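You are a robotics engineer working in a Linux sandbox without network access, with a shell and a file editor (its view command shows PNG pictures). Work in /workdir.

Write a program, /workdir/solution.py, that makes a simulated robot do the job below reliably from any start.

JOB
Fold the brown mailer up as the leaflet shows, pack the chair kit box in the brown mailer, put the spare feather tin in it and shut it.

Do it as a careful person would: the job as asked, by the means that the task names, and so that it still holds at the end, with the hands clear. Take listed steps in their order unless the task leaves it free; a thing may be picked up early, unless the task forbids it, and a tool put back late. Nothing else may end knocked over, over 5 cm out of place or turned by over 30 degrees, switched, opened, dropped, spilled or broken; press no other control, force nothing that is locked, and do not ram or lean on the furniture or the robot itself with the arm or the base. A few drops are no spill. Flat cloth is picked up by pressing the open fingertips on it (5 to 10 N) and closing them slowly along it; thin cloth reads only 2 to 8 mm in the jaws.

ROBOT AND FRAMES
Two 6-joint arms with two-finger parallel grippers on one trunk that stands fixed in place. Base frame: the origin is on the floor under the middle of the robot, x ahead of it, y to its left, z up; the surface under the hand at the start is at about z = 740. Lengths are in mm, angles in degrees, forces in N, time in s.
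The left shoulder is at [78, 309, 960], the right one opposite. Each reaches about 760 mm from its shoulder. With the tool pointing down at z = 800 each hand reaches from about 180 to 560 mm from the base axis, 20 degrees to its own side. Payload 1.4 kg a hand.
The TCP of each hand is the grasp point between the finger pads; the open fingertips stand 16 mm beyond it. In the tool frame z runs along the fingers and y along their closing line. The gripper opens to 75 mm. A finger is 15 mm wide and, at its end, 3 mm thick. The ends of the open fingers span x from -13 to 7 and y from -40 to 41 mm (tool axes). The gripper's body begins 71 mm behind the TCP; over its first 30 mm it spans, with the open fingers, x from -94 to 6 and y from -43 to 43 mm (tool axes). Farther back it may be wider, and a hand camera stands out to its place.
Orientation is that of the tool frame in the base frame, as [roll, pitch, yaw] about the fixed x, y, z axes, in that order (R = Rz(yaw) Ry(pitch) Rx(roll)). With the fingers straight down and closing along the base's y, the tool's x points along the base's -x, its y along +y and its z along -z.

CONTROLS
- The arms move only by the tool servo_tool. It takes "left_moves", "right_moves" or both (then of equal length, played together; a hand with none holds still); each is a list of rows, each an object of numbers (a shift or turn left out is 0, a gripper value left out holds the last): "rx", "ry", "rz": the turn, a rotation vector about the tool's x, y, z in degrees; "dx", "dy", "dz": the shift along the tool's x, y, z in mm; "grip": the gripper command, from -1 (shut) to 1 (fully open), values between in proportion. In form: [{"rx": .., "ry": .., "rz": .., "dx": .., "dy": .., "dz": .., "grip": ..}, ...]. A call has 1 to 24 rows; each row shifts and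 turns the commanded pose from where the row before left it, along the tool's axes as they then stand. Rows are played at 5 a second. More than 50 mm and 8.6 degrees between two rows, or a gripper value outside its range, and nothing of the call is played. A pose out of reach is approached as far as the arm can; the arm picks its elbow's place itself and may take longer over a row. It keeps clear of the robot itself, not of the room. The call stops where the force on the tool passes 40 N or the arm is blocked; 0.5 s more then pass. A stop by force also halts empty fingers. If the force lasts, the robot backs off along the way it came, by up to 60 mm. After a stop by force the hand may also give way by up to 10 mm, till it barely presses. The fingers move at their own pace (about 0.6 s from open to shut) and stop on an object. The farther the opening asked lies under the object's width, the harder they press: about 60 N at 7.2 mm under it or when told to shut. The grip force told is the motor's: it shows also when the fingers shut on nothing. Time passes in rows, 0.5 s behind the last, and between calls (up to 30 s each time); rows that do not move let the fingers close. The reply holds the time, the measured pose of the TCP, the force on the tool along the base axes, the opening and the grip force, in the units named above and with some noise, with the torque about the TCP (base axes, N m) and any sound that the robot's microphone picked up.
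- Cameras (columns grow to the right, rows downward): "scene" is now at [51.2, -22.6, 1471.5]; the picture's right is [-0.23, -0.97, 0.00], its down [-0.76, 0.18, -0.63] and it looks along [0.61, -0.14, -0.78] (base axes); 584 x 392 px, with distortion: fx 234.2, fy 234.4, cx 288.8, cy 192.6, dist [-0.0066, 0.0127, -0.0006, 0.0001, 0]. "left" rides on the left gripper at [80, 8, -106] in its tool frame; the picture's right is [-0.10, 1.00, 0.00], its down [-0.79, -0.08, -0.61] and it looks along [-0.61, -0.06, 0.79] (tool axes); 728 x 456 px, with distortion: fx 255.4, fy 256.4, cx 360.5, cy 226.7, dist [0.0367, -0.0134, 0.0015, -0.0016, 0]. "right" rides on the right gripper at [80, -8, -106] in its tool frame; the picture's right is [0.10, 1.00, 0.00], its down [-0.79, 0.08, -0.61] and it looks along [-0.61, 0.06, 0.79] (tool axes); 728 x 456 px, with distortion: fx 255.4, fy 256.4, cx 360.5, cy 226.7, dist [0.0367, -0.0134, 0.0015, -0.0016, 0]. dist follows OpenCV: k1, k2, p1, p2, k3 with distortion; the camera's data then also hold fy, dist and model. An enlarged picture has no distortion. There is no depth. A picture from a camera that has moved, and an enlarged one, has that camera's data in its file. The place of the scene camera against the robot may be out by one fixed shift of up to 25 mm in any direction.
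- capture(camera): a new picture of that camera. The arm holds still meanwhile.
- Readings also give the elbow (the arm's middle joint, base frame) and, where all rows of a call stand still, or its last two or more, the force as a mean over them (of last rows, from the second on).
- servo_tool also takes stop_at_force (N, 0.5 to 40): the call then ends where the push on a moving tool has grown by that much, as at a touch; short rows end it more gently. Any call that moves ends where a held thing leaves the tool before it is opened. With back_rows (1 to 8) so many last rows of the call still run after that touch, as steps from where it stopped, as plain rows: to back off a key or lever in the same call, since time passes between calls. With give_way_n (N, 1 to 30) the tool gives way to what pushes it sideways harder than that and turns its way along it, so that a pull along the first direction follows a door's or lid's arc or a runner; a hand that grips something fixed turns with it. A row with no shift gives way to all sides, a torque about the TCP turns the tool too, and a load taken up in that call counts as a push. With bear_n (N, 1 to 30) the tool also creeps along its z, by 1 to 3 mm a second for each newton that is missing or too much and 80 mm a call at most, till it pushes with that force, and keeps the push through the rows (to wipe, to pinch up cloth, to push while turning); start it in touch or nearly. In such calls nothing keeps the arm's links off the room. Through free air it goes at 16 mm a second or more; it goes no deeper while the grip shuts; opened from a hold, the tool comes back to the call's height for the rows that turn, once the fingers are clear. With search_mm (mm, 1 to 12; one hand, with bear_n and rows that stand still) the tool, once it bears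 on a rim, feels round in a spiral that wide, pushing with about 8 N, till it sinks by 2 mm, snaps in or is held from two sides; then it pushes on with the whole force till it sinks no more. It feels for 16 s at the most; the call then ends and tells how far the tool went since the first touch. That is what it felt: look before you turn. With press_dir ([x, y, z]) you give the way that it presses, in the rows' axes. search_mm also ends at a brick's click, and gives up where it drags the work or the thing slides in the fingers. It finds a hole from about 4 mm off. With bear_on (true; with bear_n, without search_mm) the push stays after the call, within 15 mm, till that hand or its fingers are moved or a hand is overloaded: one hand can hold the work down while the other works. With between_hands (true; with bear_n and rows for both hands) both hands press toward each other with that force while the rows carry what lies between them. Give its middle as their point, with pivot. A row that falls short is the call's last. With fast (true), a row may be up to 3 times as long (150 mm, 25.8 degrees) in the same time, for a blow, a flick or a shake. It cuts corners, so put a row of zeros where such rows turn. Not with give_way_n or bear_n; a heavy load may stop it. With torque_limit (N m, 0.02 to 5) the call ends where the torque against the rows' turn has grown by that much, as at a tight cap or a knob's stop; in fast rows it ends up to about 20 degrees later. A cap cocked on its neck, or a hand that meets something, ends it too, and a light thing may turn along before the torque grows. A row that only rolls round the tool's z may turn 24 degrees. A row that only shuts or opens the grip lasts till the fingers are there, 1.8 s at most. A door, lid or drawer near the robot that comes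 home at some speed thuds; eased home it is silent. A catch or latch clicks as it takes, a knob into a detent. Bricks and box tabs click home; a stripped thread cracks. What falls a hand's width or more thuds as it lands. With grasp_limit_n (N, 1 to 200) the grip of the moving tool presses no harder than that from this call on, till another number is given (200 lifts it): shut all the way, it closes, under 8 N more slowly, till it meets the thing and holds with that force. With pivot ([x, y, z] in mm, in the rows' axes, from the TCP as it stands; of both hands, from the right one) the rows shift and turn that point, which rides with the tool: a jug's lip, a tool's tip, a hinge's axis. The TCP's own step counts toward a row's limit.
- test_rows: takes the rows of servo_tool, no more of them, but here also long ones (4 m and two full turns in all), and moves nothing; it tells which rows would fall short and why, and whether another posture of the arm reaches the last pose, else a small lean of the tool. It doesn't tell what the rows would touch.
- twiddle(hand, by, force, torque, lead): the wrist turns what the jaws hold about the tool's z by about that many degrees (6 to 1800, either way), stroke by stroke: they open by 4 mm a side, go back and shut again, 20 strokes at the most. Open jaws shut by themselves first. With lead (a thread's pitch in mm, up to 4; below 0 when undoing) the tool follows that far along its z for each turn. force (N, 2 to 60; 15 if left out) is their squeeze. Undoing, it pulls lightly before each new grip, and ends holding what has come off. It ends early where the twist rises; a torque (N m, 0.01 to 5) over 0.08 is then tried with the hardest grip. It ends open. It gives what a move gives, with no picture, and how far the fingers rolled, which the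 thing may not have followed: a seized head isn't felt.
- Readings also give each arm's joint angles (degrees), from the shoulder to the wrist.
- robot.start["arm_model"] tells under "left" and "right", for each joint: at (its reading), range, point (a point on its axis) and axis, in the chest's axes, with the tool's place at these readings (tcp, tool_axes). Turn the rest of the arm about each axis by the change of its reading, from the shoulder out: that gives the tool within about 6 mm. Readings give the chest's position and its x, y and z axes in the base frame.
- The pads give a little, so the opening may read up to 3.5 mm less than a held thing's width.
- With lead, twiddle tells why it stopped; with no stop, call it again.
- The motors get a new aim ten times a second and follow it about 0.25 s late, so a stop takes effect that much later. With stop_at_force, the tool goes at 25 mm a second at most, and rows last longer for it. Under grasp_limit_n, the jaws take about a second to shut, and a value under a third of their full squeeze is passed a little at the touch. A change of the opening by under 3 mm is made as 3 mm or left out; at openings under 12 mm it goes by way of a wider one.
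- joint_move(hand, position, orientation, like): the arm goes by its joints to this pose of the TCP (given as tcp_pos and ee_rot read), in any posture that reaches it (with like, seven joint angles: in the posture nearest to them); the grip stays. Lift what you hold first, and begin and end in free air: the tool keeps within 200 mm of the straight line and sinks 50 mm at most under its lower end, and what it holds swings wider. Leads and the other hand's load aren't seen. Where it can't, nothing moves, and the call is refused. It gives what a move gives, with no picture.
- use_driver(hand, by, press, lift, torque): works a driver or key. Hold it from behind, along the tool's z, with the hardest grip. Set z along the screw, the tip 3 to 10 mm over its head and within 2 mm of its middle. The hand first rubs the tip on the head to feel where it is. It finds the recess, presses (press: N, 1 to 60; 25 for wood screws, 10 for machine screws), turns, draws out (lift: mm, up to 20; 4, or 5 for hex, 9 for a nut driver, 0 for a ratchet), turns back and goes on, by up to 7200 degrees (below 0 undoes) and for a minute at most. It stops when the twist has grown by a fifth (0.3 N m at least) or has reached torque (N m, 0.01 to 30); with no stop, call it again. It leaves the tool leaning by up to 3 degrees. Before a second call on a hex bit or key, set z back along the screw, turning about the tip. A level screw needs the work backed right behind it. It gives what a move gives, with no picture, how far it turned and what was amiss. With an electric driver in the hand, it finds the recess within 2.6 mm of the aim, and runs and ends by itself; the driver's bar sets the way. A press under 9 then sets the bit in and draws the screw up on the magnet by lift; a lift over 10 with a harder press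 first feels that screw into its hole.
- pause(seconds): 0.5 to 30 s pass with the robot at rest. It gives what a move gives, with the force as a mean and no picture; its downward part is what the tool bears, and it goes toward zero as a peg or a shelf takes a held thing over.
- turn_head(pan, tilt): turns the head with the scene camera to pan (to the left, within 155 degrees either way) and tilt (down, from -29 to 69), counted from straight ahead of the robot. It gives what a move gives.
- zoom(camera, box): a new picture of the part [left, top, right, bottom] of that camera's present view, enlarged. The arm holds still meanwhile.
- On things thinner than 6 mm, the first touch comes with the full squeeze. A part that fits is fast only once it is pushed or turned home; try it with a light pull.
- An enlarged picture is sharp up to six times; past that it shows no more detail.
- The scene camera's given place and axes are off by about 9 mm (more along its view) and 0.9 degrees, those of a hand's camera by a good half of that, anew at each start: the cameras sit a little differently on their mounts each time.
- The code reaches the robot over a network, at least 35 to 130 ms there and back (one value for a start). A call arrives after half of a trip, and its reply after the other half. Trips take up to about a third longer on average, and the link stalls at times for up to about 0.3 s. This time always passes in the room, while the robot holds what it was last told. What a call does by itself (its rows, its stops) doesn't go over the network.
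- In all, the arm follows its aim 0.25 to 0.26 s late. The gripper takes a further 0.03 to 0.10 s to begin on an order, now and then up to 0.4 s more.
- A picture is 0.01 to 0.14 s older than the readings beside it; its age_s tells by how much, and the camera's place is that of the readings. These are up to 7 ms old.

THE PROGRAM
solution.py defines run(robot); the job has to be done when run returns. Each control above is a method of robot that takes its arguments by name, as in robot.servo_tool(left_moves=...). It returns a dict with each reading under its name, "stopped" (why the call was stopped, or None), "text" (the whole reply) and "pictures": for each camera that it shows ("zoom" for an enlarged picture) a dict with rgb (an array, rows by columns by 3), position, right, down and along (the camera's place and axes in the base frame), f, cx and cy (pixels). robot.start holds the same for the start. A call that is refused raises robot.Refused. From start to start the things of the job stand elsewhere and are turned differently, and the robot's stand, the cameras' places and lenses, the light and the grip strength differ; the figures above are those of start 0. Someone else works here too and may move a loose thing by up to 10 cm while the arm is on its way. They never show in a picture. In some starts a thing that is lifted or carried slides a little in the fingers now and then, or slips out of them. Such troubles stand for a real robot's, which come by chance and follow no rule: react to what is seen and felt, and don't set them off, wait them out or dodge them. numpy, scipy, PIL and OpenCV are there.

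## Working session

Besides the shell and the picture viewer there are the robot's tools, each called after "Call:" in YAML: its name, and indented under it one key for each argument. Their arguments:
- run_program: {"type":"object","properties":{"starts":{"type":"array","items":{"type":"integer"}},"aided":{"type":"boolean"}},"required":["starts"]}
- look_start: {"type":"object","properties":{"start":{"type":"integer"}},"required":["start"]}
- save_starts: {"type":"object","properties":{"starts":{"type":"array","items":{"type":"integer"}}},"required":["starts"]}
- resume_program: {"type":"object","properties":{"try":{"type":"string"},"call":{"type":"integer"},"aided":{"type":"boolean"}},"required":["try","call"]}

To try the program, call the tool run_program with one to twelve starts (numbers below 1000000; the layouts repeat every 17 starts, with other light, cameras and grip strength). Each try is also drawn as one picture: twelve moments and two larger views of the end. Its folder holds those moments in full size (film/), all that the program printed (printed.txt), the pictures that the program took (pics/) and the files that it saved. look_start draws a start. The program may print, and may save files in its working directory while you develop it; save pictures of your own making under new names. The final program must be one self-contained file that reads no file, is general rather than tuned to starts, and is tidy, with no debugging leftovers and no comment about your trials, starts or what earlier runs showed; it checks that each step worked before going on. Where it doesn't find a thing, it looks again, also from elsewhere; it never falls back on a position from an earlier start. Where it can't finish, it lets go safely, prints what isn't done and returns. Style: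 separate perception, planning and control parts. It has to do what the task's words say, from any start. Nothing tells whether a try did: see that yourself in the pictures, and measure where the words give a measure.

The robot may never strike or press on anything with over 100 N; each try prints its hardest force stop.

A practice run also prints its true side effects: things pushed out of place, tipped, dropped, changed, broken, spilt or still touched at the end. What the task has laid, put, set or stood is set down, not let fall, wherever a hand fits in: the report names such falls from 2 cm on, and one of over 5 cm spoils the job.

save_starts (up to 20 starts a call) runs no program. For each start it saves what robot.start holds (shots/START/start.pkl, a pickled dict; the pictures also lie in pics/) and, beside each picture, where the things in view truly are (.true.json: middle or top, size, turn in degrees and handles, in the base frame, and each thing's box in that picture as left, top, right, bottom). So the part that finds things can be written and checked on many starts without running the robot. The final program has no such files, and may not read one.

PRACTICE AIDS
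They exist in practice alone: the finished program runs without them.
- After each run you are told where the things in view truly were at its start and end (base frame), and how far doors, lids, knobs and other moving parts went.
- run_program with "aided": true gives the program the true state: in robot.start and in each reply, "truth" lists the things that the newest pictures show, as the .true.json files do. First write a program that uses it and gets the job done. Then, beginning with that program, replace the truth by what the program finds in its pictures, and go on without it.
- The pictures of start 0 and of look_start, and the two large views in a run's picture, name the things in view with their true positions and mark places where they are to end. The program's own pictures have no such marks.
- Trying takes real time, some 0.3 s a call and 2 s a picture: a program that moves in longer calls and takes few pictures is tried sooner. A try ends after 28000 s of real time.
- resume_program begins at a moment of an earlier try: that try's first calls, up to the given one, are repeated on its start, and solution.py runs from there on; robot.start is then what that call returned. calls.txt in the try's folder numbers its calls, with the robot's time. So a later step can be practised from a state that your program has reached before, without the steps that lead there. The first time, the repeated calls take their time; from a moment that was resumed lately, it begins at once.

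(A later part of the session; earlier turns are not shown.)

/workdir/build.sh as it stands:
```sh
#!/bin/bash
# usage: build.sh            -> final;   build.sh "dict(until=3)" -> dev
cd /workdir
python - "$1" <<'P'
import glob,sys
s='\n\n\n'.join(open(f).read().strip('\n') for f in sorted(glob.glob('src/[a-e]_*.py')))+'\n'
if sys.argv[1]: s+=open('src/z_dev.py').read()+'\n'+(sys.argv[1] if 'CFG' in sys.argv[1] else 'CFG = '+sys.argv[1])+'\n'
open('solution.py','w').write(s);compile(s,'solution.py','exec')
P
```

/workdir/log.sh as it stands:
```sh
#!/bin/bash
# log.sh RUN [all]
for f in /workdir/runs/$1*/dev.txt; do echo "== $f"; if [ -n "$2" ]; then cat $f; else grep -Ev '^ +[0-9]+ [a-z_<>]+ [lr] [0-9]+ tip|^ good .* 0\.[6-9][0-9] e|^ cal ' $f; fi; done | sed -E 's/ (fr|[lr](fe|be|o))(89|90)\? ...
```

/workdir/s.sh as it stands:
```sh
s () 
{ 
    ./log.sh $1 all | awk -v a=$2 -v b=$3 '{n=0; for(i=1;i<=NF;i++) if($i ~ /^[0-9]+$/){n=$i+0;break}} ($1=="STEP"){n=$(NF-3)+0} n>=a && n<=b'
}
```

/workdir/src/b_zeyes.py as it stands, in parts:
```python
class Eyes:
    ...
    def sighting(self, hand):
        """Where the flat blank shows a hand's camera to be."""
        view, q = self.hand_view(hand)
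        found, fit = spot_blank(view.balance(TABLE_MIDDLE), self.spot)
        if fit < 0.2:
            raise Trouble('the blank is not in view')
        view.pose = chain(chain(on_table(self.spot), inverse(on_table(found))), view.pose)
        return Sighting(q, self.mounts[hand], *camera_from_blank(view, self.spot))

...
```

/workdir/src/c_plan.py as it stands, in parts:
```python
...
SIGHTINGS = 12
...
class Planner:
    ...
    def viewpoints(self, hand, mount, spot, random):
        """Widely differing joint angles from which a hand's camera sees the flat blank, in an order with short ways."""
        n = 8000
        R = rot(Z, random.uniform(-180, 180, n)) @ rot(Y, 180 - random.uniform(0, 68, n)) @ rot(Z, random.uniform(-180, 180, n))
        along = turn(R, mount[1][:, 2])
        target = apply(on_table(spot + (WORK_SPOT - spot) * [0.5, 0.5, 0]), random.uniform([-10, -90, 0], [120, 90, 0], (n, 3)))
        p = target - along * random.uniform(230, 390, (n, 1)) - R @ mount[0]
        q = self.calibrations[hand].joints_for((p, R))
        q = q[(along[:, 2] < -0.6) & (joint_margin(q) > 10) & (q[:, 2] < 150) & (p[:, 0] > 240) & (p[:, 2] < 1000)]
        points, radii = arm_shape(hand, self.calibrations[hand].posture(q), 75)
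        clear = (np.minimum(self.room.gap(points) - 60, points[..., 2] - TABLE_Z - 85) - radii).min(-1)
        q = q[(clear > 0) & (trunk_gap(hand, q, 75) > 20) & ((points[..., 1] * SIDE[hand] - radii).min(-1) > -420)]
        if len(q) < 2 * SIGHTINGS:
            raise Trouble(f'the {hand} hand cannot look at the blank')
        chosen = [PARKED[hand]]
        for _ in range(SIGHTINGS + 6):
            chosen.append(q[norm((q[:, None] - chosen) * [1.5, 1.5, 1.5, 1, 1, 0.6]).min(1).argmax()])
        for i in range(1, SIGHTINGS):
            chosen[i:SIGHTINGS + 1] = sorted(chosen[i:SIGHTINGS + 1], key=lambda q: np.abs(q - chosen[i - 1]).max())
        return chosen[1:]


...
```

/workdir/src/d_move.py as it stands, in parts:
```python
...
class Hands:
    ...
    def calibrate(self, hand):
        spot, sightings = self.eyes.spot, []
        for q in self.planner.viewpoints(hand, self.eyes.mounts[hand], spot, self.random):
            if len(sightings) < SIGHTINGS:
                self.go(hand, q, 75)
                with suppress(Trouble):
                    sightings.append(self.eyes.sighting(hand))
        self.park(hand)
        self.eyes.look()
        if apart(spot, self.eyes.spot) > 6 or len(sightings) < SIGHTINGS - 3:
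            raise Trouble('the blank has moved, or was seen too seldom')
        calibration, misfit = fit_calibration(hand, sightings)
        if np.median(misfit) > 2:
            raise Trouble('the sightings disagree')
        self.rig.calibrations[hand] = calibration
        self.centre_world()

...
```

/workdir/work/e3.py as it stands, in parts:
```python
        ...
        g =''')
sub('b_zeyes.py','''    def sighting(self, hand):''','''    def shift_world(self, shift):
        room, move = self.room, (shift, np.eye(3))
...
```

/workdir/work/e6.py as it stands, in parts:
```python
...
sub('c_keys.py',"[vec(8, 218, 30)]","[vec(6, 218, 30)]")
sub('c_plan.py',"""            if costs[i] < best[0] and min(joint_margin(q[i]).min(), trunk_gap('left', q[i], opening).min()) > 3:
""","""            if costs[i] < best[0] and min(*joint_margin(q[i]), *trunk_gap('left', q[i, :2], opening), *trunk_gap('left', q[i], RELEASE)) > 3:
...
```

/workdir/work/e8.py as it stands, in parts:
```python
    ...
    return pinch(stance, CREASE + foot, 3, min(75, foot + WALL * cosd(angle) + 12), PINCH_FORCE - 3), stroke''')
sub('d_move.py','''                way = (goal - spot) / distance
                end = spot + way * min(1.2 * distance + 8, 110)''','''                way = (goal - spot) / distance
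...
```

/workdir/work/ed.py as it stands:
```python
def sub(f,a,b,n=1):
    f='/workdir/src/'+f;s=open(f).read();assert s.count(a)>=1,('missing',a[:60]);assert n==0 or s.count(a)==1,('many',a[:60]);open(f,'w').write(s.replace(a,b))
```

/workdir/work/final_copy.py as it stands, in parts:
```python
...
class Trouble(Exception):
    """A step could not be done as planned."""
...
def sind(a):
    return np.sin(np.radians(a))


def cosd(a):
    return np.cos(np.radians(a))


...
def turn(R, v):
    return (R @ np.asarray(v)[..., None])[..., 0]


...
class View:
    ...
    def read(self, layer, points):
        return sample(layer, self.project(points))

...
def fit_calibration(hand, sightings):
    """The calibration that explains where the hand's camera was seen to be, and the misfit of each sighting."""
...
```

```bash
cd /workdir; grep -h "^ *cal " runs/111_start51/dev.txt runs/111_start43/dev.txt runs/106_start45/dev.txt runs/106_start49/dev.txt runs/109_start4[246]/dev.txt| cut -c1-200; sed -n '/^class Calibration/,/^def \|^[A-Z]/p' src/a_model.py
```

```text
 cal left 12 misfit [1.5 1.1 0.5 0.7 0.6 0.4 1.1 1.6 1.6 0.9 0.8 1.3] offsets [-0 0.7 -0.2 0.5 1.2 -1.3] base [-4 -14.1 4.6 0.1 -1.3 0.3]
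 cal right 12 misfit [1 0.7 0.6 36.6 0.7 0.8 1.1 1.1 0.4 0.6 1.7 0.8] offsets [0.5 -0.1 -0.1 -1.9 1.6 3.1] base [-7.9 2.8 4.6 0 -0.8 0.7]
 cal left 12 misfit [0.5 0.9 0.8 0.4 1.1 0.8 1 0.4 0.7 0.5 0.7 0.9] offsets [0.3 0.3 0.1 -2.8 -0.1 1.3] base [10.3 3.5 7 0.3 -1.1 -0.7]
 cal right 12 misfit [0.9 0.5 1.2 0.6 0.6 0.7 0.6 0.6 0.9 1.8 1.2 0.9] offsets [-0.6 0.2 0.1 -1.5 -1.7 -2 ] base [4.5 -3.9 5.6 -0.2 -1.5 -0.8]
 cal left 12 misfit [0.9 0.4 0.9 0.4 0.5 0.7 0.3 0.9 9.6 1.1 0.9 1 ] offsets [-0.2 -0.3 -0.5 -2.3 0.5 -0.3] base [0.7 7 1.2 0.5 -0.9 0.2]
 cal right 12 misfit [0.5 0.9 0.7 0.3 1 1 0.7 1.1 1 0.8 1.3 0.7] offsets [0.3 0.1 0.3 -1 1 2.6] base [14.7 6 3.7 0.1 -0.7 0.6]
 cal left 12 misfit [0.8 1 1.2 1.2 1.2 0.6 0.8 0.6 1.3 0.8 0.9 1 ] offsets [-0.4 1.3 -0.8 1.7 -0.8 -2.7] base [11.8 7.6 6.9 0.1 -1.2 0.2]
 cal right 12 misfit [1.1 0.7 0.7 0.5 0.9 0.8 0.4 0.7 0.9 0.5 1 1 ] offsets [0.3 -0.2 0.6 -2.1 1.1 2.6] base [1.6 7.6 7.2 0.2 -1.1 0.3]
 cal left 12 misfit [0.8 0.4 1 0.6 0.6 0.8 0.9 0.8 0.5 0.9 0.7 0.7] offsets [0.2 0.3 -0 1.9 1.8 -1.9] base [13.5 5.6 2.7 0.4 -0.8 -0.6]
 cal right 12 misfit [0.5 0.6 1.3 0.7 0.7 0.8 0.6 1 0.7 0.9 0.4 0.6] offsets [-0.2 -0.2 0.3 0.8 -0.6 5.7] base [0.3 -2.8 2 0 -0.9 -0.3]
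 cal left 12 misfit [1 0.7 0.6 0.7 0.9 0.3 1.1 0.8 1.4 1 0.4 0.9] offsets [0.3 0.6 -0.5 3 0.7 -0.9] base [22.7 -11.5 3.1 0.3 -0.7 -0.7]
 cal right 12 misfit [0.8 1.2 1.2 0.8 0.8 0.8 1.2 0.5 1.3 0.5 1.1 4.6] offsets [-0.2 -0.3 0.1 2 0.9 0.6] base [-2 1.1 0 0 -0.6 -0.4]
 cal left 12 misfit [1.1 0.5 0.5 0.4 0.4 0.7 0.8 0.4 0.3 1.4 1.5 0.7] offsets [0 0 0.1 -1.1 -0 0.3] base [3.1 5 4.5 0.1 -0.8 -0.1]
 cal right 12 misfit [1.4 0.7 0.6 0.6 0.9 0.8 0.5 0.7 0.5 1 0.4 0.6] offsets [-0.4 0.1 0.4 1.1 -2.2 5.7] base [14.2 -7 4.6 -0.2 -1.3 -0.4]
class Calibration:
    """Where a hand and its camera truly are at given joint readings."""
    # Joint offsets, sag per N m, play, the camera's mount (shift, turn) and the arm's base (shift, turn).
    USUAL = np.array([[0] * 6, [0, .06, .06, .4, .3, .05], [0] * 6, [0] * 6, [0] * 6], float)
    SPREAD = np.array([[1, 1, 1, 2.5, 2.5, 2.5], [.01, .05, .05, .3, .3, .3], [.01, .15, .15, .3, .3, .3],
                       [4, 4, 4, .5, .5, .5], [25, 25, 25, 1.2, 1.2, 1.2]], float)
    MIDDLE = vec(350, -100, TABLE_Z)

    def __init__(self, hand, values=USUAL):
        self.hand, self.values, self.fitted = hand, values, values is not self.USUAL
        R = from_rvec(values[4, 3:])
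        self.base = self.MIDDLE - R @ self.MIDDLE + values[4, :3], R

    def shifted(self, shift):
        """The same calibration in a world frame whose coordinates are larger by shift."""
        return Calibration(self.hand, self.values + np.r_[np.zeros(24), shift, 0, 0, 0].reshape(5, 6))

    def posture(self, q):
        g = gravity_torque(forward(self.hand, q))
        raw = forward(self.hand, q + self.values[0] + self.values[1] * g + self.values[2] * np.tanh(g / .05))
        return Posture(*chain(self.base, raw[:2]), apply(self.base, raw.joints), raw.axes @ self.base[1].T)

    def joints_for(self, pose):
        """The joint readings at which the tool truly is at this pose."""
        goal = solve(self.hand, chain(inverse(self.base), pose))
        q = goal - self.values[0]
        for _ in range(2):
            g = gravity_torque(forward(self.hand, q))
            q = goal - self.values[0] - self.values[1] * g - self.values[2] * np.tanh(g / .05)
        return q

    def camera(self, q, mount):
        """The hand camera's pose, given its nominal pose in the tool frame."""
        return chain(self.posture(q)[:2], (mount[0] + self.values[3, :3], from_rvec(self.values[3, 3:]) @ mount[1]))


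def skin(corners, step):
```

```bash
cd /workdir/work; cat > e10.py <<'E'
exec(open('ed.py').read())
sub('b_zeyes.py','''        if fit < 0.2:
            raise Trouble('the blank is not in view')''','''        if fit < 0.16:
            raise Trouble('the blank is not in view')''')
sub('c_plan.py','''        along = turn(R, mount[1][:, 2])
''','''        along = turn(R, mount[1] @ (0, -sind(10), cosd(10)))
''')
sub('c_plan.py','''sees the flat blank, in an order with short ways.''','''sees the flat blank past its fingers, in an order with short ways.''')
sub('d_move.py','''        calibration, misfit = fit_calibration(hand, sightings)
        if np.median(misfit) > 2:
            raise Trouble('the sightings disagree')
        self.rig.calibrations[hand] = calibration
''','''        agreeing = [s for s, misfit in zip(sightings, fit_calibration(hand, sightings)[1]) if misfit < 3]
        if len(agreeing) < SIGHTINGS - 3:
            raise Trouble('the sightings disagree')
        self.rig.calibrations[hand] = fit_calibration(hand, agreeing)[0]
''')
E
python e10.py; cd ..; ./build.sh "dict(fails=9)"
```

```text
(no output)
```

Call:
run_program:
  starts: [52,54,55,56,62,64,65,66]
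  aided: true

```text
start 52: the program ran to its end; ended at 917 s after 372 calls; force stops 0; side effects: none; picture: runs/112_start52/film.png
truly, at the start (base frame, mm): brown mailer middle [457.0, -191.0, 741.0], turned -156.0 degrees; chair kit box middle [481.0, 236.0, 751.0], turned 123.0 degrees; brown mailer inside top [458.0, -195.0, 743.0], turned -156.0 degrees; spare feather tin middle [430.0, 114.0, 749.0], turned -138.0 degrees; brown mailer right front ear middle [311.0, -166.0, 741.0], turned to -0.0 degrees (shut 90.0, open 0.0); brown mailer right outer wall middle [332.0, -247.0, 741.0], turned to -0.0 degrees (shut 90.0, open 0.0); brown mailer front wall middle [422.0, -115.0, 741.0], turned to 0.0 degrees (shut 90.0, open 0.0); brown mailer right wall top middle [300.0, -261.0, 741.0], turned to -0.0 degrees (shut 90.0, open 0.0); brown mailer right inner wall middle [268.0, -276.0, 741.0], turned to -0.0 degrees (shut 90.0, open 0.0); brown mailer right back ear middle [378.0, -317.0, 741.0], turned to 0.0 degrees (shut 90.0, open 0.0); brown mailer back wall middle [491.0, -268.0, 741.0], turned to -0.0 degrees (shut 90.0, open 0.0); brown mailer left front ear middle [535.0, -66.0, 741.0], turned to -0.0 degrees (shut 90.0, open 0.0); brown mailer left outer wall middle [581.0, -135.0, 741.0], turned to -0.0 degrees (shut 90.0, open 0.0); brown mailer right lid wing middle [419.0, -390.0, 741.0], turned to 0.0 degrees (shut 90.0, open 0.0); brown mailer lid middle [525.0, -343.0, 741.0], turned to -0.0 degrees (shut 90.0, open 0.0); brown mailer left back ear middle [602.0, -216.0, 741.0], turned to 0.0 degrees (shut 90.0, open 0.0)
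truly, at the end (base frame, mm): brown mailer middle [357.0, -71.0, 741.0], turned -75.0 degrees; spare feather tin middle [341.0, -21.0, 752.0], turned -155.0 degrees; brown mailer right wall top middle [384.0, -167.0, 807.0], turned to 80.5 degrees (shut 90.0, open 0.0)
truly, parts that move: brown mailer right front ear turns from 90 (shut) to 0 (open) degrees: -0 at the start, -0 to 150.4 on the way, 89.5 at the end; brown mailer right outer wall turns from 90 (shut) to 0 (open) degrees: -0 at the start, -0 to 90.4 on the way, 89.6 at the end; brown mailer front wall turns from 90 (shut) to 0 (open) degrees: 0 at the start, 0 to 129.6 on the way, 89.2 at the end; brown mailer right wall top turns from 90 (shut) to 0 (open) degrees: -0 at the start, -0.1 to 98 on the way, 80.5 at the end; brown mailer right inner wall turns from 90 (shut) to 0 (open) degrees: -0 at the start, -0 to 110.5 on the way, 98.7 at the end; brown mailer right back ear turns from 90 (shut) to 0 (open) degrees: 0 at the start, -68.1 to 149.3 on the way, 89.5 at the end; brown mailer back wall turns from 90 (shut) to 0 (open) degrees: -0 at the start, -0.1 to 160 on the way, 91.2 at the end; brown mailer left front ear turns from 90 (shut) to 0 (open) degrees: -0 at the start, -0 to 153.3 on the way, 89.5 at the end
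0 1 2 2 2 2 2 3 4 5 6 7 8 9 10 11 11 12 13 14 15 DONE []

start 54: the program ran to its end; ended at 846 s after 348 calls; force stops 0; side effects: none; picture: runs/112_start54/film.png
truly, at the start (base frame, mm): brown mailer middle [274.0, -166.0, 741.0], turned -85.0 degrees; chair kit box middle [263.0, 306.0, 751.0], turned 100.0 degrees; brown mailer inside top [278.0, -165.0, 743.0], turned -85.0 degrees; spare feather tin middle [278.0, 143.0, 749.0], turned -159.0 degrees; brown mailer back wall middle [358.0, -158.0, 741.0], turned to -0.0 degrees (shut 90.0, open 0.0); brown mailer right back ear middle [367.0, -280.0, 741.0], turned to 0.0 degrees (shut 90.0, open 0.0); brown mailer lid middle [440.0, -151.0, 741.0], turned to -0.0 degrees (shut 90.0, open 0.0); brown mailer right outer wall middle [286.0, -301.0, 741.0], turned to -0.0 degrees (shut 90.0, open 0.0); brown mailer left inner wall middle [255.0, 40.0, 741.0], turned to -0.0 degrees (shut 90.0, open 0.0); mailer leaflet middle [565.0, 278.0, 873.0], turned -93.0 degrees; brown mailer right lid wing middle [450.0, -266.0, 741.0], turned to 0.0 degrees (shut 90.0, open 0.0); brown mailer right wall top middle [289.0, -337.0, 741.0], turned to -0.0 degrees (shut 90.0, open 0.0); brown mailer left wall top middle [259.0, 6.0, 741.0], turned to -0.0 degrees (shut 90.0, open 0.0); brown mailer front wall middle [191.0, -173.0, 741.0], turned to 0.0 degrees (shut 90.0, open 0.0); brown mailer left back ear middle [345.0, -36.0, 741.0], turned to 0.0 degrees (shut 90.0, open 0.0); brown mailer right front ear middle [203.0, -295.0, 741.0], turned to -0.0 degrees (shut 90.0, open 0.0)
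truly, at the end (base frame, mm): brown mailer middle [359.0, -67.0, 741.0], turned -73.0 degrees; spare feather tin middle [341.0, -20.0, 752.0], turned -115.0 degrees; brown mailer right wall top middle [388.0, -163.0, 807.0], turned to 81.3 degrees (shut 90.0, open 0.0)
truly, parts that move: brown mailer back wall turns from 90 (shut) to 0 (open) degrees: -0 at the start, -0.2 to 160 on the way, 91.2 at the end; brown mailer right back ear turns from 90 (shut) to 0 (open) degrees: 0 at the start, -68.1 to 149 on the way, 89.5 at the end; brown mailer lid turns from 90 (shut) to 0 (open) degrees: -0 at the start, -45.6 to 91.5 on the way, 91.5 at the end; brown mailer right outer wall turns from 90 (shut) to 0 (open) degrees: -0 at the start, -0 to 90.4 on the way, 89.6 at the end; brown mailer left inner wall turns from 90 (shut) to 0 (open) degrees: -0 at the start, -0.1 to 109.8 on the way, 97.9 at the end; brown mailer right lid wing turns from 90 (shut) to 0 (open) degrees: 0 at the start, 0 to 172 on the way, 99.9 at the end; brown mailer right wall top turns from 90 (shut) to 0 (open) degrees: -0 at the start, -0.1 to 98.1 on the way, 81.3 at the end; brown mailer left wall top turns from 90 (shut) to 0 (open) degrees: -0 at the start, -0 to 99.2 on the way, 81.4 at the end
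0 1 2 2 2 2 2 3 4 5 6 7 7 8 9 10 11 12 13 14 15 DONE []

start 55: the program ran to its end; ended at 827 s after 333 calls; force stops 0; side effects: none; picture: runs/112_start55/film.png
truly, at the start (base frame, mm): brown mailer middle [349.0, -184.0, 741.0], turned -112.0 degrees; chair kit box middle [295.0, 55.0, 751.0], turned 150.0 degrees; brown mailer inside top [353.0, -185.0, 743.0], turned -112.0 degrees; spare feather tin middle [256.0, 201.0, 749.0], turned 142.0 degrees; brown mailer front wall middle [272.0, -153.0, 741.0], turned to 0.0 degrees (shut 90.0, open 0.0); brown mailer back wall middle [428.0, -215.0, 741.0], turned to -0.0 degrees (shut 90.0, open 0.0); brown mailer right outer wall middle [299.0, -310.0, 741.0], turned to -0.0 degrees (shut 90.0, open 0.0); brown mailer right front ear middle [227.0, -267.0, 741.0], turned to -0.0 degrees (shut 90.0, open 0.0); brown mailer right back ear middle [381.0, -328.0, 741.0], turned to 0.0 degrees (shut 90.0, open 0.0); brown mailer left front ear middle [318.0, -39.0, 741.0], turned to -0.0 degrees (shut 90.0, open 0.0); brown mailer right wall top middle [286.0, -343.0, 741.0], turned to -0.0 degrees (shut 90.0, open 0.0); brown mailer left outer wall middle [400.0, -57.0, 741.0], turned to -0.0 degrees (shut 90.0, open 0.0); brown mailer lid middle [504.0, -245.0, 741.0], turned to -0.0 degrees (shut 90.0, open 0.0); brown mailer right inner wall middle [273.0, -376.0, 741.0], turned to -0.0 degrees (shut 90.0, open 0.0); brown mailer left back ear middle [471.0, -100.0, 741.0], turned to 0.0 degrees (shut 90.0, open 0.0); brown mailer right lid wing middle [461.0, -353.0, 741.0], turned to 0.0 degrees (shut 90.0, open 0.0)
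truly, at the end (base frame, mm): brown mailer middle [353.0, -65.0, 741.0], turned -72.0 degrees; spare feather tin middle [335.0, -13.0, 752.0], turned -175.0 degrees; brown mailer right wall top middle [383.0, -160.0, 807.0], turned to 82.2 degrees (shut 90.0, open 0.0); brown mailer right outer wall middle [384.0, -164.0, 774.0], turned to 89.6 degrees (shut 90.0, open 0.0); brown mailer right inner wall middle [382.0, -157.0, 776.0], turned to 97.2 degrees (shut 90.0, open 0.0)
truly, parts that move: brown mailer front wall turns from 90 (shut) to 0 (open) degrees: 0 at the start, 0 to 126.2 on the way, 89.2 at the end; brown mailer back wall turns from 90 (shut) to 0 (open) degrees: -0 at the start, -0.1 to 160 on the way, 91.2 at the end; brown mailer right outer wall turns from 90 (shut) to 0 (open) degrees: -0 at the start, -0 to 90.4 on the way, 89.6 at the end; brown mailer right front ear turns from 90 (shut) to 0 (open) degrees: -0 at the start, -0 to 150.5 on the way, 89.5 at the end; brown mailer right back ear turns from 90 (shut) to 0 (open) degrees: 0 at the start, -68.5 to 153.2 on the way, 89.5 at the end; brown mailer left front ear turns from 90 (shut) to 0 (open) degrees: -0 at the start, -0 to 145.4 on the way, 89.5 at the end; brown mailer right wall top turns from 90 (shut) to 0 (open) degrees: -0 at the start, -0.1 to 97.8 on the way, 82.2 at the end; brown mailer left outer wall turns from 90 (shut) to 0 (open) degrees: -0 at the start, -0.3 to 90.4 on the way, 89.6 at the end
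0 1 2 2 2 2 2 3 4 5 6 7 8 9 10 11 12 13 14 15 DONE []

start 56: the program ran to its end; ended at 886 s after 371 calls; force stops 1, the hardest at 40 N; side effects: none; picture: runs/112_start56/film.png
truly, at the start (base frame, mm): brown mailer middle [333.0, -86.0, 741.0], turned -104.0 degrees; chair kit box middle [415.0, 236.0, 751.0], turned 153.0 degrees; brown mailer inside top [337.0, -87.0, 743.0], turned -104.0 degrees; spare feather tin middle [224.0, 109.0, 749.0], turned 67.0 degrees; brown mailer left inner wall middle [384.0, 114.0, 741.0], turned to -0.0 degrees (shut 90.0, open 0.0); brown mailer front wall middle [252.0, -66.0, 741.0], turned to 0.0 degrees (shut 90.0, open 0.0); brown mailer right outer wall middle [300.0, -218.0, 741.0], turned to -0.0 degrees (shut 90.0, open 0.0); brown mailer back wall middle [415.0, -107.0, 741.0], turned to -0.0 degrees (shut 90.0, open 0.0); brown mailer left wall top middle [375.0, 80.0, 741.0], turned to -0.0 degrees (shut 90.0, open 0.0); brown mailer right front ear middle [223.0, -185.0, 741.0], turned to -0.0 degrees (shut 90.0, open 0.0); brown mailer right back ear middle [383.0, -225.0, 741.0], turned to 0.0 degrees (shut 90.0, open 0.0); brown mailer right wall top middle [291.0, -253.0, 741.0], turned to -0.0 degrees (shut 90.0, open 0.0); brown mailer left outer wall middle [366.0, 46.0, 741.0], turned to -0.0 degrees (shut 90.0, open 0.0); brown mailer left front ear middle [283.0, 53.0, 741.0], turned to -0.0 degrees (shut 90.0, open 0.0); brown mailer right inner wall middle [282.0, -287.0, 741.0], turned to -0.0 degrees (shut 90.0, open 0.0); brown mailer lid middle [494.0, -127.0, 741.0], turned to -0.0 degrees (shut 90.0, open 0.0)
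truly, at the end (base frame, mm): brown mailer middle [363.0, -71.0, 741.0], turned -73.0 degrees; spare feather tin middle [345.0, -16.0, 752.0], turned 81.0 degrees; brown mailer right wall top middle [392.0, -166.0, 807.0], turned to 81.6 degrees (shut 90.0, open 0.0); brown mailer right outer wall middle [393.0, -170.0, 774.0], turned to 89.6 degrees (shut 90.0, open 0.0); brown mailer right inner wall middle [391.0, -163.0, 776.0], turned to 97.7 degrees (shut 90.0, open 0.0); mailer leaflet middle [597.0, 348.0, 873.0], turned -90.0 degrees; brown mailer right lid wing middle [390.0, -154.0, 781.0], turned to 99.8 degrees (shut 90.0, open 0.0)
truly, parts that move: brown mailer left inner wall turns from 90 (shut) to 0 (open) degrees: -0 at the start, -0.1 to 110.8 on the way, 98.2 at the end; brown mailer front wall turns from 90 (shut) to 0 (open) degrees: 0 at the start, 0 to 125.3 on the way, 89.2 at the end; brown mailer right outer wall turns from 90 (shut) to 0 (open) degrees: -0 at the start, -0 to 90.4 on the way, 89.6 at the end; brown mailer back wall turns from 90 (shut) to 0 (open) degrees: -0 at the start, -0.1 to 154.8 on the way, 91.2 at the end; brown mailer left wall top turns from 90 (shut) to 0 (open) degrees: -0 at the start, -0.1 to 98.7 on the way, 81.1 at the end; brown mailer right front ear turns from 90 (shut) to 0 (open) degrees: -0 at the start, -0 to 151.4 on the way, 89.5 at the end; brown mailer right back ear turns from 90 (shut) to 0 (open) degrees: 0 at the start, -51.1 to 145.9 on the way, 89.5 at the end; brown mailer right wall top turns from 90 (shut) to 0 (open) degrees: -0 at the start, -0.1 to 98.2 on the way, 81.6 at the end
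0 1 2 2 Trouble in the step "fold the front wall up": the right hand was stopped: stopped in row 16 (right hand): the force on the tool passed its limit at 40 N (the readings are from after the stop); the commanded pose is now the measured one
2 2 2 2 2 3 4 5 6 7 8 9 10 11 12 13 14 15 DONE []

start 62: the program ran to its end; ended at 934 s after 385 calls; force stops 0; side effects: none; picture: runs/112_start62/film.png
truly, at the start (base frame, mm): brown mailer middle [262.0, -311.0, 741.0], turned -87.0 degrees; chair kit box middle [356.0, 214.0, 751.0], turned 178.0 degrees; brown mailer inside top [266.0, -310.0, 743.0], turned -87.0 degrees; spare feather tin middle [349.0, -27.0, 749.0], turned 124.0 degrees; brown mailer back wall middle [346.0, -307.0, 741.0], turned to -0.0 degrees (shut 90.0, open 0.0); brown mailer right outer wall middle [269.0, -446.0, 741.0], turned to -0.0 degrees (shut 90.0, open 0.0); brown mailer right back ear middle [350.0, -429.0, 741.0], turned to 0.0 degrees (shut 90.0, open 0.0); brown mailer front wall middle [178.0, -315.0, 741.0], turned to 0.0 degrees (shut 90.0, open 0.0); brown mailer right front ear middle [185.0, -437.0, 741.0], turned to -0.0 degrees (shut 90.0, open 0.0); brown mailer right wall top middle [270.0, -482.0, 741.0], turned to -0.0 degrees (shut 90.0, open 0.0); brown mailer left inner wall middle [252.0, -104.0, 741.0], turned to -0.0 degrees (shut 90.0, open 0.0); brown mailer lid middle [428.0, -303.0, 741.0], turned to -0.0 degrees (shut 90.0, open 0.0); brown mailer right lid wing middle [434.0, -418.0, 741.0], turned to 0.0 degrees (shut 90.0, open 0.0); brown mailer left back ear middle [339.0, -184.0, 741.0], turned to 0.0 degrees (shut 90.0, open 0.0); brown mailer left wall top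 middle [254.0, -139.0, 741.0], turned to -0.0 degrees (shut 90.0, open 0.0); brown mailer left outer wall middle [256.0, -175.0, 741.0], turned to -0.0 degrees (shut 90.0, open 0.0)
truly, at the end (base frame, mm): brown mailer middle [352.0, -66.0, 741.0], turned -73.0 degrees; chair kit box middle [357.0, -90.0, 754.0], turned 107.0 degrees; spare feather tin middle [335.0, -13.0, 752.0], turned 106.0 degrees; brown mailer right front ear middle [355.0, -170.0, 773.0], turned to 89.5 degrees (shut 90.0, open 0.0); brown mailer right wall top middle [382.0, -161.0, 807.0], turned to 81.2 degrees (shut 90.0, open 0.0)
truly, parts that move: brown mailer back wall turns from 90 (shut) to 0 (open) degrees: -0 at the start, -0.1 to 158.6 on the way, 91.2 at the end; brown mailer right outer wall turns from 90 (shut) to 0 (open) degrees: -0 at the start, -0 to 90.4 on the way, 89.6 at the end; brown mailer right back ear turns from 90 (shut) to 0 (open) degrees: 0 at the start, -64.1 to 146.4 on the way, 89.5 at the end; brown mailer front wall turns from 90 (shut) to 0 (open) degrees: 0 at the start, 0 to 125.4 on the way, 89.2 at the end; brown mailer right front ear turns from 90 (shut) to 0 (open) degrees: -0 at the start, -0 to 151 on the way, 89.5 at the end; brown mailer right wall top turns from 90 (shut) to 0 (open) degrees: -0 at the start, -0.1 to 97.7 on the way, 81.2 at the end; brown mailer left inner wall turns from 90 (shut) to 0 (open) degrees: -0 at the start, -0 to 110.6 on the way, 97.5 at the end; brown mailer lid turns from 90 (shut) to 0 (open) degrees: -0 at the start, -42.1 to 91.5 on the way, 91.5 at the end
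0 1 2 2 2 2 2 3 Trouble in the step "fold the back wall up": the kit is not where it was
3 4 5 6 7 8 9 10 11 12 13 14 15 DONE []

start 64: the program ran to its end; ended at 1034 s after 422 calls; force stops 1, the hardest at 40 N; side effects: none; picture: runs/112_start64/film.png
truly, at the start (base frame, mm): brown mailer middle [357.0, -107.0, 741.0], turned -42.0 degrees; chair kit box middle [374.0, 287.0, 751.0], turned 113.0 degrees; brown mailer inside top [360.0, -104.0, 743.0], turned -42.0 degrees; spare feather tin middle [321.0, 175.0, 749.0], turned -100.0 degrees; brown mailer left lid wing middle [383.0, 94.0, 741.0], turned to 0.0 degrees (shut 90.0, open 0.0); brown mailer front wall middle [301.0, -169.0, 741.0], turned to 0.0 degrees (shut 90.0, open 0.0); brown mailer left back ear middle [322.0, 37.0, 741.0], turned to 0.0 degrees (shut 90.0, open 0.0); brown mailer left front ear middle [211.0, -86.0, 741.0], turned to -0.0 degrees (shut 90.0, open 0.0); brown mailer left outer wall middle [256.0, -16.0, 741.0], turned to -0.0 degrees (shut 90.0, open 0.0); brown mailer back wall middle [414.0, -44.0, 741.0], turned to -0.0 degrees (shut 90.0, open 0.0); brown mailer left wall top middle [230.0, 8.0, 741.0], turned to -0.0 degrees (shut 90.0, open 0.0); brown mailer right front ear middle [393.0, -250.0, 741.0], turned to -0.0 degrees (shut 90.0, open 0.0); brown mailer left inner wall middle [204.0, 32.0, 741.0], turned to -0.0 degrees (shut 90.0, open 0.0); brown mailer right outer wall middle [458.0, -198.0, 741.0], turned to -0.0 degrees (shut 90.0, open 0.0); brown mailer tuck flap middle [522.0, 76.0, 741.0], turned to -0.0 degrees (shut 90.0, open 0.0); brown mailer lid middle [469.0, 17.0, 741.0], turned to -0.0 degrees (shut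 90.0, open 0.0)
truly, at the end (base frame, mm): brown mailer middle [353.0, -67.0, 741.0], turned -73.0 degrees; spare feather tin middle [338.0, -20.0, 752.0], turned -58.0 degrees; brown mailer right wall top middle [382.0, -163.0, 807.0], turned to 81.2 degrees (shut 90.0, open 0.0)
truly, parts that move: brown mailer left lid wing turns from 90 (shut) to 0 (open) degrees: 0 at the start, 0 to 172 on the way, 100 at the end; brown mailer front wall turns from 90 (shut) to 0 (open) degrees: 0 at the start, 0 to 127.8 on the way, 89.2 at the end; brown mailer left back ear turns from 90 (shut) to 0 (open) degrees: 0 at the start, -59.7 to 153 on the way, 89.5 at the end; brown mailer left front ear turns from 90 (shut) to 0 (open) degrees: -0 at the start, -42.4 to 147.6 on the way, 89.5 at the end; brown mailer left outer wall turns from 90 (shut) to 0 (open) degrees: -0 at the start, -0.1 to 90.4 on the way, 89.6 at the end; brown mailer back wall turns from 90 (shut) to 0 (open) degrees: -0 at the start, -0.1 to 157.1 on the way, 91.2 at the end; brown mailer left wall top turns from 90 (shut) to 0 (open) degrees: -0 at the start, -0.2 to 99.2 on the way, 82.1 at the end; brown mailer right front ear turns from 90 (shut) to 0 (open) degrees: -0 at the start, -0 to 149.6 on the way, 89.5 at the end
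0 1 2 2 2 2 2 2 2 Trouble in the step "fold the front wall up": the right hand was stopped: stopped in row 24 (right hand): the force on the tool passed its limit at 40 N (the readings are from after the stop); the commanded pose is now the measured one
2 3 Trouble in the step "fold the back wall up": the fingers missed the wall
2 3 4 5 6 7 8 9 10 11 12 13 14 15 DONE []

start 65: the program ran to its end; ended at 905 s after 356 calls; force stops 0; side effects: none; picture: runs/112_start65/film.png
truly, at the start (base frame, mm): brown mailer middle [326.0, -97.0, 741.0], turned -95.0 degrees; chair kit box middle [296.0, 391.0, 751.0], turned -1.0 degrees; brown mailer inside top [330.0, -97.0, 743.0], turned -95.0 degrees; spare feather tin middle [230.0, 296.0, 749.0], turned -84.0 degrees; brown mailer front wall middle [242.0, -90.0, 741.0], turned to 0.0 degrees (shut 90.0, open 0.0); brown mailer left front ear middle [253.0, 32.0, 741.0], turned to -0.0 degrees (shut 90.0, open 0.0); brown mailer left outer wall middle [336.0, 39.0, 741.0], turned to -0.0 degrees (shut 90.0, open 0.0); brown mailer left wall top middle [339.0, 75.0, 741.0], turned to -0.0 degrees (shut 90.0, open 0.0); brown mailer back wall middle [410.0, -103.0, 741.0], turned to -0.0 degrees (shut 90.0, open 0.0); brown mailer right front ear middle [234.0, -212.0, 741.0], turned to -0.0 degrees (shut 90.0, open 0.0); brown mailer left back ear middle [418.0, 19.0, 741.0], turned to 0.0 degrees (shut 90.0, open 0.0); brown mailer left inner wall middle [342.0, 110.0, 741.0], turned to -0.0 degrees (shut 90.0, open 0.0); brown mailer right outer wall middle [315.0, -232.0, 741.0], turned to -0.0 degrees (shut 90.0, open 0.0); brown mailer right back ear middle [398.0, -225.0, 741.0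], turned to 0.0 degrees (shut 90.0, open 0.0); brown mailer right wall top middle [312.0, -268.0, 741.0], turned to -0.0 degrees (shut 90.0, open 0.0); brown mailer lid middle [492.0, -110.0, 741.0], turned to -0.0 degrees (shut 90.0, open 0.0)
truly, at the end (base frame, mm): brown mailer middle [358.0, -74.0, 741.0], turned -75.0 degrees; spare feather tin middle [343.0, -19.0, 752.0], turned -74.0 degrees; mailer leaflet middle [561.0, 343.0, 873.0], turned -90.0 degrees; brown mailer right wall top middle [384.0, -171.0, 807.0], turned to 82.4 degrees (shut 90.0, open 0.0); brown mailer right outer wall middle [384.0, -174.0, 774.0], turned to 89.6 degrees (shut 90.0, open 0.0)
truly, parts that move: brown mailer front wall turns from 90 (shut) to 0 (open) degrees: 0 at the start, 0 to 128.9 on the way, 89.2 at the end; brown mailer left front ear turns from 90 (shut) to 0 (open) degrees: -0 at the start, -0 to 149.6 on the way, 89.5 at the end; brown mailer left outer wall turns from 90 (shut) to 0 (open) degrees: -0 at the start, -0.1 to 90.4 on the way, 89.6 at the end; brown mailer left wall top turns from 90 (shut) to 0 (open) degrees: -0 at the start, -0.1 to 98.4 on the way, 80.4 at the end; brown mailer back wall turns from 90 (shut) to 0 (open) degrees: -0 at the start, -0.3 to 160.2 on the way, 91.2 at the end; brown mailer right front ear turns from 90 (shut) to 0 (open) degrees: -0 at the start, -0.5 to 149.9 on the way, 89.5 at the end; brown mailer left back ear turns from 90 (shut) to 0 (open) degrees: 0 at the start, -69.7 to 142.1 on the way, 89.5 at the end; brown mailer left inner wall turns from 90 (shut) to 0 (open) degrees: -0 at the start, -0.1 to 110.1 on the way, 98.9 at the end
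0 1 2 2 2 2 2 3 Trouble in the step "fold the back wall up": the finger missed the lid
3 4 5 6 7 8 9 10 11 12 13 14 15 DONE []

start 66: the program ran to its end; ended at 551 s after 197 calls; force stops 0; side effects: none; picture: runs/112_start66/film.png
truly, at the start (base frame, mm): brown mailer middle [264.0, -251.0, 741.0], turned -67.0 degrees; chair kit box middle [335.0, 213.0, 751.0], turned 108.0 degrees; brown mailer inside top [268.0, -250.0, 743.0], turned -67.0 degrees; spare feather tin middle [201.0, 95.0, 749.0], turned -12.0 degrees; brown mailer left back ear middle [291.0, -106.0, 741.0], turned to 0.0 degrees (shut 90.0, open 0.0); brown mailer left inner wall middle [182.0, -61.0, 741.0], turned to -0.0 degrees (shut 90.0, open 0.0); brown mailer left lid wing middle [370.0, -79.0, 741.0], turned to 0.0 degrees (shut 90.0, open 0.0); brown mailer left wall top middle [196.0, -93.0, 741.0], turned to -0.0 degrees (shut 90.0, open 0.0); brown mailer left outer wall middle [210.0, -126.0, 741.0], turned to -0.0 degrees (shut 90.0, open 0.0); brown mailer back wall middle [341.0, -218.0, 741.0], turned to -0.0 degrees (shut 90.0, open 0.0); brown mailer right back ear middle [389.0, -331.0, 741.0], turned to 0.0 degrees (shut 90.0, open 0.0); brown mailer front wall middle [187.0, -284.0, 741.0], turned to 0.0 degrees (shut 90.0, open 0.0); brown mailer right outer wall middle [318.0, -376.0, 741.0], turned to -0.0 degrees (shut 90.0, open 0.0); brown mailer lid middle [417.0, -185.0, 741.0], turned to -0.0 degrees (shut 90.0, open 0.0); brown mailer left front ear middle [140.0, -172.0, 741.0], turned to -0.0 degrees (shut 90.0, open 0.0); brown mailer right front ear middle [237.0, -396.0, 741.0], turned to -0.0 degrees (shut 90.0,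 open 0.0)
truly, at the end (base frame, mm): brown mailer middle [324.0, -168.0, 741.0], turned -92.0 degrees; chair kit box middle [335.0, 213.0, 751.0], turned 108.0 degrees; brown mailer inside top [328.0, -168.0, 743.0], turned -92.0 degrees; spare feather tin middle [201.0, 95.0, 749.0], turned -12.0 degrees; brown mailer right inner wall middle [316.0, -375.0, 742.0], turned to -0.1 degrees (shut 90.0, open 0.0); brown mailer right lid wing middle [361.0, -285.0, 856.0], turned to 0.6 degrees (shut 90.0, open 0.0); brown mailer right front ear middle [252.0, -288.0, 768.0], turned to 0.1 degrees (shut 90.0, open 0.0); brown mailer right wall top middle [318.0, -340.0, 742.0], turned to 0.0 degrees (shut 90.0, open 0.0); brown mailer right outer wall middle [319.0, -304.0, 742.0], turned to 0.0 degrees (shut 90.0, open 0.0); brown mailer right back ear middle [382.0, -289.0, 774.0], turned to -36.3 degrees (shut 90.0, open 0.0); brown mailer tuck flap middle [358.0, -169.0, 934.0], turned to 0.3 degrees (shut 90.0, open 0.0); brown mailer lid middle [366.0, -170.0, 856.0], turned to 0.4 degrees (shut 90.0, open 0.0); brown mailer front wall middle [256.0, -165.0, 769.0], turned to 58.1 degrees (shut 90.0, open 0.0)
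truly, parts that move: brown mailer left back ear turns from 90 (shut) to 0 (open) degrees: 0 at the start, -72.8 to 1 on the way, -36.3 at the end; brown mailer left inner wall turns from 90 (shut) to 0 (open) degrees: -0 at the start, -0 to 0.2 on the way, 0.2 at the end; brown mailer left lid wing turns from 90 (shut) to 0 (open) degrees: 0 at the start, 0 to 1.2 on the way, 0.6 at the end; brown mailer left wall top turns from 90 (shut) to 0 (open) degrees: -0 at the start, -0.1 to 1.1 on the way, 1.1 at the end; brown mailer left outer wall turns from 90 (shut) to 0 (open) degrees: -0 at the start, -0.1 to 1.4 on the way, -0 at the end; brown mailer back wall turns from 90 (shut) to 0 (open) degrees: -0 at the start, -0 to 161 on the way, 94.9 at the end; brown mailer right back ear turns from 90 (shut) to 0 (open) degrees: 0 at the start, -72.8 to 0.7 on the way, -36.3 at the end; brown mailer front wall turns from 90 (shut) to 0 (open) degrees: 0 at the start, 0 to 127.6 on the way, 58.1 at the end
0 1 2 2 2 2 2 2 2 3 Trouble in the step "fold the back wall up": the left hand fell short
3 4 Trouble in the step "fold the right front ear in": no way was found to move the mailer
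4 Trouble in the step "fold the right front ear in": no way was found to move the mailer
4 Trouble in the step "fold the right front ear in": no way was found to move the mailer
4 Trouble in the step "fold the right front ear in": no way was found to move the mailer
4 Trouble in the step "fold the right front ear in": no way was found to move the mailer
TODO ['fold the right front ear in']
```

```bash
cd /workdir; ./brief.sh 112 | grep -v "^END\|^survey" | cut -c1-420
```

```text
== /workdir/runs/112_start52/dev.txt
 [0@8] [1@35] [2@61] [2@79] [2@85] [2@91] [2@97] [3@105] C C aside-tin C [4@176] [5@189] C [6@197] C slip@212 click [7@222] C [8@242] C [9@250] C click [10@268] [11@277] C [11@298] [12@313] [13@326] C [14@339] [15@357] 
== /workdir/runs/112_start54/dev.txt
 [0@8] [1@34] [2@60] [2@84] [2@91] [2@98] [2@105] slip@109 slip@110 slip@111 [3@119] C [4@157] [5@170] C [6@178] C slip@193 click [7@203] C {223 0.54 e[0.2 -0.9 -0 ] lfe-2(85)} [7@223] [8@229] C [9@238] C slip@248 click [10@258] [11@267] C [12@289] [13@302] C [14@315] [15@333] 
== /workdir/runs/112_start55/dev.txt
 [0@8] [1@35] [2@62] [2@80] [2@86] [2@92] [2@98] [3@106] aside-kit C [4@153] [5@166] C [6@174] click [7@194] C [8@214] C [9@224] C slip@234 click [10@244] [11@253] C [12@274] [13@287] C [14@300] [15@318] 
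== /workdir/runs/112_start56/dev.txt
 [0@8] [1@37] [2@64] [2@82]  
  TROUBLE 85 the right hand was stopped: stopped in row 16 (right hand): the force on the tool passed its limit at 40 N  ['roll_front_wall', 'move', 'move', 'play', 'play']
  [2@91] [2@97] [2@103] [2@109] [2@115] [3@123] C [4@160] [5@173] C [6@181] C slip@197 click [7@211] C [8@231] C [9@240] aside-kit C slip@271 click [10@281] [11@290] C [12@312] [13@325] C [14@338] [15@356] {371 0.39 e[-0.1 1.3 0.2] rw90(100)} 
== /workdir/runs/112_start62/dev.txt
 [0@8] [1@38] [2@68] [2@91] [2@97] [2@103] [2@109] [3@117] aside-tin 
  TROUBLE 122 the kit is not where it was ['prepare', 'g', 'set_aside', 'transfer', 'transfer', 'pick_up']
  [3@127] aside-tin aside-tin C {174 0.18 e[-1.7 -5.2 1.2] } {182 0.35 e[-1.7 -0.6 0.2] } [4@193] C {202 0.58 e[-0.8 -1.4 -0.1] lbe-31(-20)} {208 0.62 e[-0.6 -0.5 0.6] lbe-31(-21)} [5@208] C {210 0.58 e[-1.5 -1.3 0.4] lbe-31(-19)} C {212 0.57 e[-1.5 -1.4 0.9] lbe-31(-19)} {218 0.57 e[-1.5 -1.2 0.9] lbe-31(-17)} [6@218] C {220 0.57 e[-0.4 -1.5 0.4] lbe-31(-15)} C {222 0.57 e[-1.6 -1 0.6] lbe-31(-12)} {227 0.57 e[-0.6 
== /workdir/runs/112_start64/dev.txt
 [0@8] [1@34] [2@61] [2@85] [2@91] [2@97] [2@103] [2@109] [2@115] aside-tin aside-tin  
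  TROUBLE 143 the right hand was stopped: stopped in row 24 (right hand): the force on the tool passed its limit at 40 N  ['roll_front_wall', 'move', 'move', 'play', 'play']
   [2@150] {165 0.75 e[0.9 -0.7 0.2] fr90(45) lfe0(-23)} [3@165] {167 0.68 e[0.9 -0.7 0.2] fr90(45)} {171 0.45 e[1.5 -0.5 0.5] fr90(45) lfe0(-23)} 
  TROUBLE 173 the fingers missed the wall ['prepare', 'g', 'take']
  {175 0.43 e[-5.3 1.1 -0.2] lfe0(-23) lbe19(0)} [2@179] {181 0.73 e[-0.1 -0.3 0.4] lfe0(-23)} {187 0.74 e[-0.3 -0.5 0.4] lfe0(-19)} [3@187] {193 0.41 e[-1.1 -0.5 0.4] lfe0(-19)} {201 0.30 e[0.1 -1.9 0.6] lfe0(-22)} C {203 0.57 e[-0.9 -1.3 0.8] lfe0(-23)} {210 0.53 e[-0.7 0.3 0.4] lfe0(-23)} {214 0.53 e[-0.9 -1.1 -0.1] lfe0(-23)} {220 0.50 e[1.1 -0.8 0.4] lfe0(-21)} {228 0.50 e[1.1 -0 0.4] lfe0(-20)} [4@239] {242 0.5
== /workdir/runs/112_start65/dev.txt
 [0@8] [1@36] [2@63] [2@81] [2@87] [2@93] [2@99] [3@107] C 
  TROUBLE 132 the finger missed the lid ['lever_under_lid']
  [3@139] {151 0.45 e[1.7 -3.6 -0.5] } [4@170] [5@183] C [6@191] slip@204 click [7@214] C [8@235] C [9@245] C slip@255 click [10@266] [11@275] C [12@297] [13@310] C [14@323] [15@341] 
== /workdir/runs/112_start66/dev.txt
 [0@8] [1@37] [2@64] [2@87] [2@93] [2@99] [2@105] [2@111] [2@121] [3@129]  
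  TROUBLE 137 the left hand fell short ['prepare', 'g', 'take', 'move', 'move', 'play', 'play']
  [3@145] C C [4@182] 
  TROUBLE 182 no way was found to move the mailer ['prepare', 'carries']
  [4@185] 
  TROUBLE 185 no way was found to move the mailer ['prepare', 'carries']
  [4@188] 
  TROUBLE 188 no way was found to move the mailer ['prepare', 'carries']
  [4@191] 
  TROUBLE 191 no way was found to move the mailer ['prepare', 'carries']
  [4@194] 
  TROUBLE 194 no way was found to move the mailer ['prepare', 'carries']
```

```bash
cd /workdir; . s.sh; s 112_start66 130 185 | grep -v "good\|park" | cut -c1-190
```

```text
 look 131 0.74:264 [307 -240 27] e[-0.1 -0.5 0.1] fr74
 134 approach l 27 tip [-64 76 154] lead [-1 -5 -2] 0.2 F [1 5 0] w 66.9
 135 approach l 2 tip [-67 49 88] lead [3 -4 -1] 0.2 F [2 14 -0] w 66.9
 look 136 0.59:79 [307 -239 26] e[-0.1 0.3 -0.2] fr74
 >> 137 left hand out of reach, approached as far as the arm can: row 4 (row 4: the arm would meet the robot's body; short by 6.0 mm and 0.0 degrees)
 137 take l 21 tip [-67 43 55] lead [-0 0 -0] 0.0 F [0 1 0] w 66.9
TROUBLE 137 the left hand fell short ['prepare', 'g', 'take', 'move', 'move', 'play', 'play']
 138 let_go l 22 tip [-61 45 83] lead [-3 0 4] 0.2 F [-0 -4 0] w 66.5
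 look 139 0.57:80/0.53:72/0.41:50/0.25:12/0.23:13 [316 -237 27] e[0.9 0.1 -0.6] fr66(73)
 anchor 140 left [1.1 -0.1 -0.8] None
 look 144 0.72:265/0.71:262/0.72:259/0.40:131/0.39:118 [316 -237 27] e[0.9 -0.7 -0.6] fr73
STEP 3 fold the back wall up call 145 t=302.1 real 361 
 take 145 ('left', 'front', 45, 20, 0)
 147 approach l 27 tip [-65 71 152] lead [-0 0 0] 0.2 F [-1 -5 0] w 66.5
 148 approach l 2 tip [-65 45 84] lead [0 -0 3] 0.3 F [2 11 -0] w 66.5
 look 149 0.55:75 [316 -238 27] e[1.1 -1.5 -0.3] fr73
 150 take l 22 tip [-54 45 31] lead [2 -0 1] 0.4 F [-1 -2 -0] w 2.3
 151 take l 8 tip [-53 44 32] lead [2 1 -0] 0.3 F [-1 -2 0] w 2.3
 152 take l 6 tip [-53 45 30] lead [5 22 -32] 5.4 F [-1 -2 7] w 2.3
 look 153 0.69:112 [314 -241 27] e[0.5 -1.5 -0.6] 
 carry 153 [314.8 -226.2 -7 ]
 154 carry l 18 tip [-9 82 31] lead [3 20 -28] 4.8 F [1 6 9] w 2.3
 look 155 0.61:136 [318 -223 -6] e[0.2 -0.5 -0.8] 
 take 155 ('left', 'front', 45, 20, 0)
 carry 155 [314 -175 -7]
 156 carry l 9 tip [-63 91 31] lead [-8 20 -24] 4.6 F [1 -4 8] w 2.3
 look 157 0.64:153 [310 -179 -8] e[1 -1 -1] 
 158 approach r 11 tip [202 -160 46] lead [1 -2 -0] 0.3 F [-2 1 1] w 7.6
 159 lever_under_lid l 8 tip [-60 62 94] lead [1 -4 6] 1.3 F [2 -3 -2] w 2.3
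 160 lever_under_lid r 11 tip [258 -50 18] lead [-0 0 -2] 0.4 F [-2 -1 2] w 0.0
 161 lever_under_lid l 4 tip [-53 51 37] lead [-0 -2 -2] 1.0 F [-4 4 0] w 2.3
 162 let_go l 22 tip [-63 51 84] lead [-0 -2 3] 0.4 F [0 1 -2] w 68.3
 look 163 0.42:86 [317 -171 -4] e[-0.1 -2.5 -0.1] fr72 ba9(2) li0
 164 press_on l 2 tip [-13 21 113] lead [-0 -2 -4] 0.3 F [-7 7 -1] w 50.1
 165 press_on l 2 tip [-9 19 52] lead [-3 1 -3] 0.2 F [-5 5 1] w 50.1
 166 press_on l 14 tip [-14 21 1] lead [-39 69 -80] 15.4 F [-4 3 23] w 50.1
 167 lever_under_lid r 22 tip [84 -55 169] lead [-14 6 0] 3.6 F [8 -3 -1] w 0.0
 169 lever_under_lid r 12 tip [239 -49 74] lead [2 1 -2] 0.2 F [-8 2 3] w 0.0
 170 lift_off l 12 tip [-13 22 85] lead [1 -2 4] 0.5 F [-4 6 -2] w 50.1
 look 171 0.42:123/0.31:77 [321 -168 -2] e[0.3 -0.5 -0.3] fr72 ba41
 172 press_on l 12 tip [-1 160 46] lead [1 -2 2] 0.4 F [4 -5 -2] w 0.0
 173 press_on l 12 tip [-4 159 1] lead [-40 52 -58] 14.2 F [1 2 23] w 0.0
 175 fold_back_wall r 31 tip [19 -53 57] lead [-3 -2 -7] 1.8 F [-1 -1 4] w 0.0
 176 fold_back_wall r 10 tip [1 -54 38] lead [-25 -9 -42] 8.8 F [1 -9 25] w 0.0
 178 fold_back_wall r 23 tip [101 -126 194] lead [2 -1 -2] 0.3 F [2 1 -1] w 0.0
 179 lift_off l 10 tip [-2 157 86] lead [2 1 2] 0.6 F [0 1 -2] w 0.0
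 look 182 0.61:221/0.61:223/0.18:75 [321 -169 -2] e[2.3 -1.3 -0.6] fr58 ba96 lfe-2? lbe-34? rfe-2(0) rbe-35
STEP 4 fold the right front ear in call 182 t=424.2 real 509 
TROUBLE 182 no way was found to move the mailer ['prepare', 'carries']
 look 183 0.60:245/0.61:244/0.57:231/0.57:231 [321 -169 -2] e[1.5 -1.3 -0.6] fr59 ba90(95) li8(0) lbe-37? lw5? rfe-2(0) rbe-36 rw7(1)
 look 184 0.60:247/0.61:247/0.57:233/0.57:234 [321 -169 -2] e[1.5 -1.3 -0.6] fr59 ba90? li8(0) lbe-37? lw5? rbe-36 rw7(1)
STEP 4 fold the right front ear in call 185 t=424.2 real 557 
TROUBLE 185 no way was found to move the mailer ['prepare', 'carries']
```

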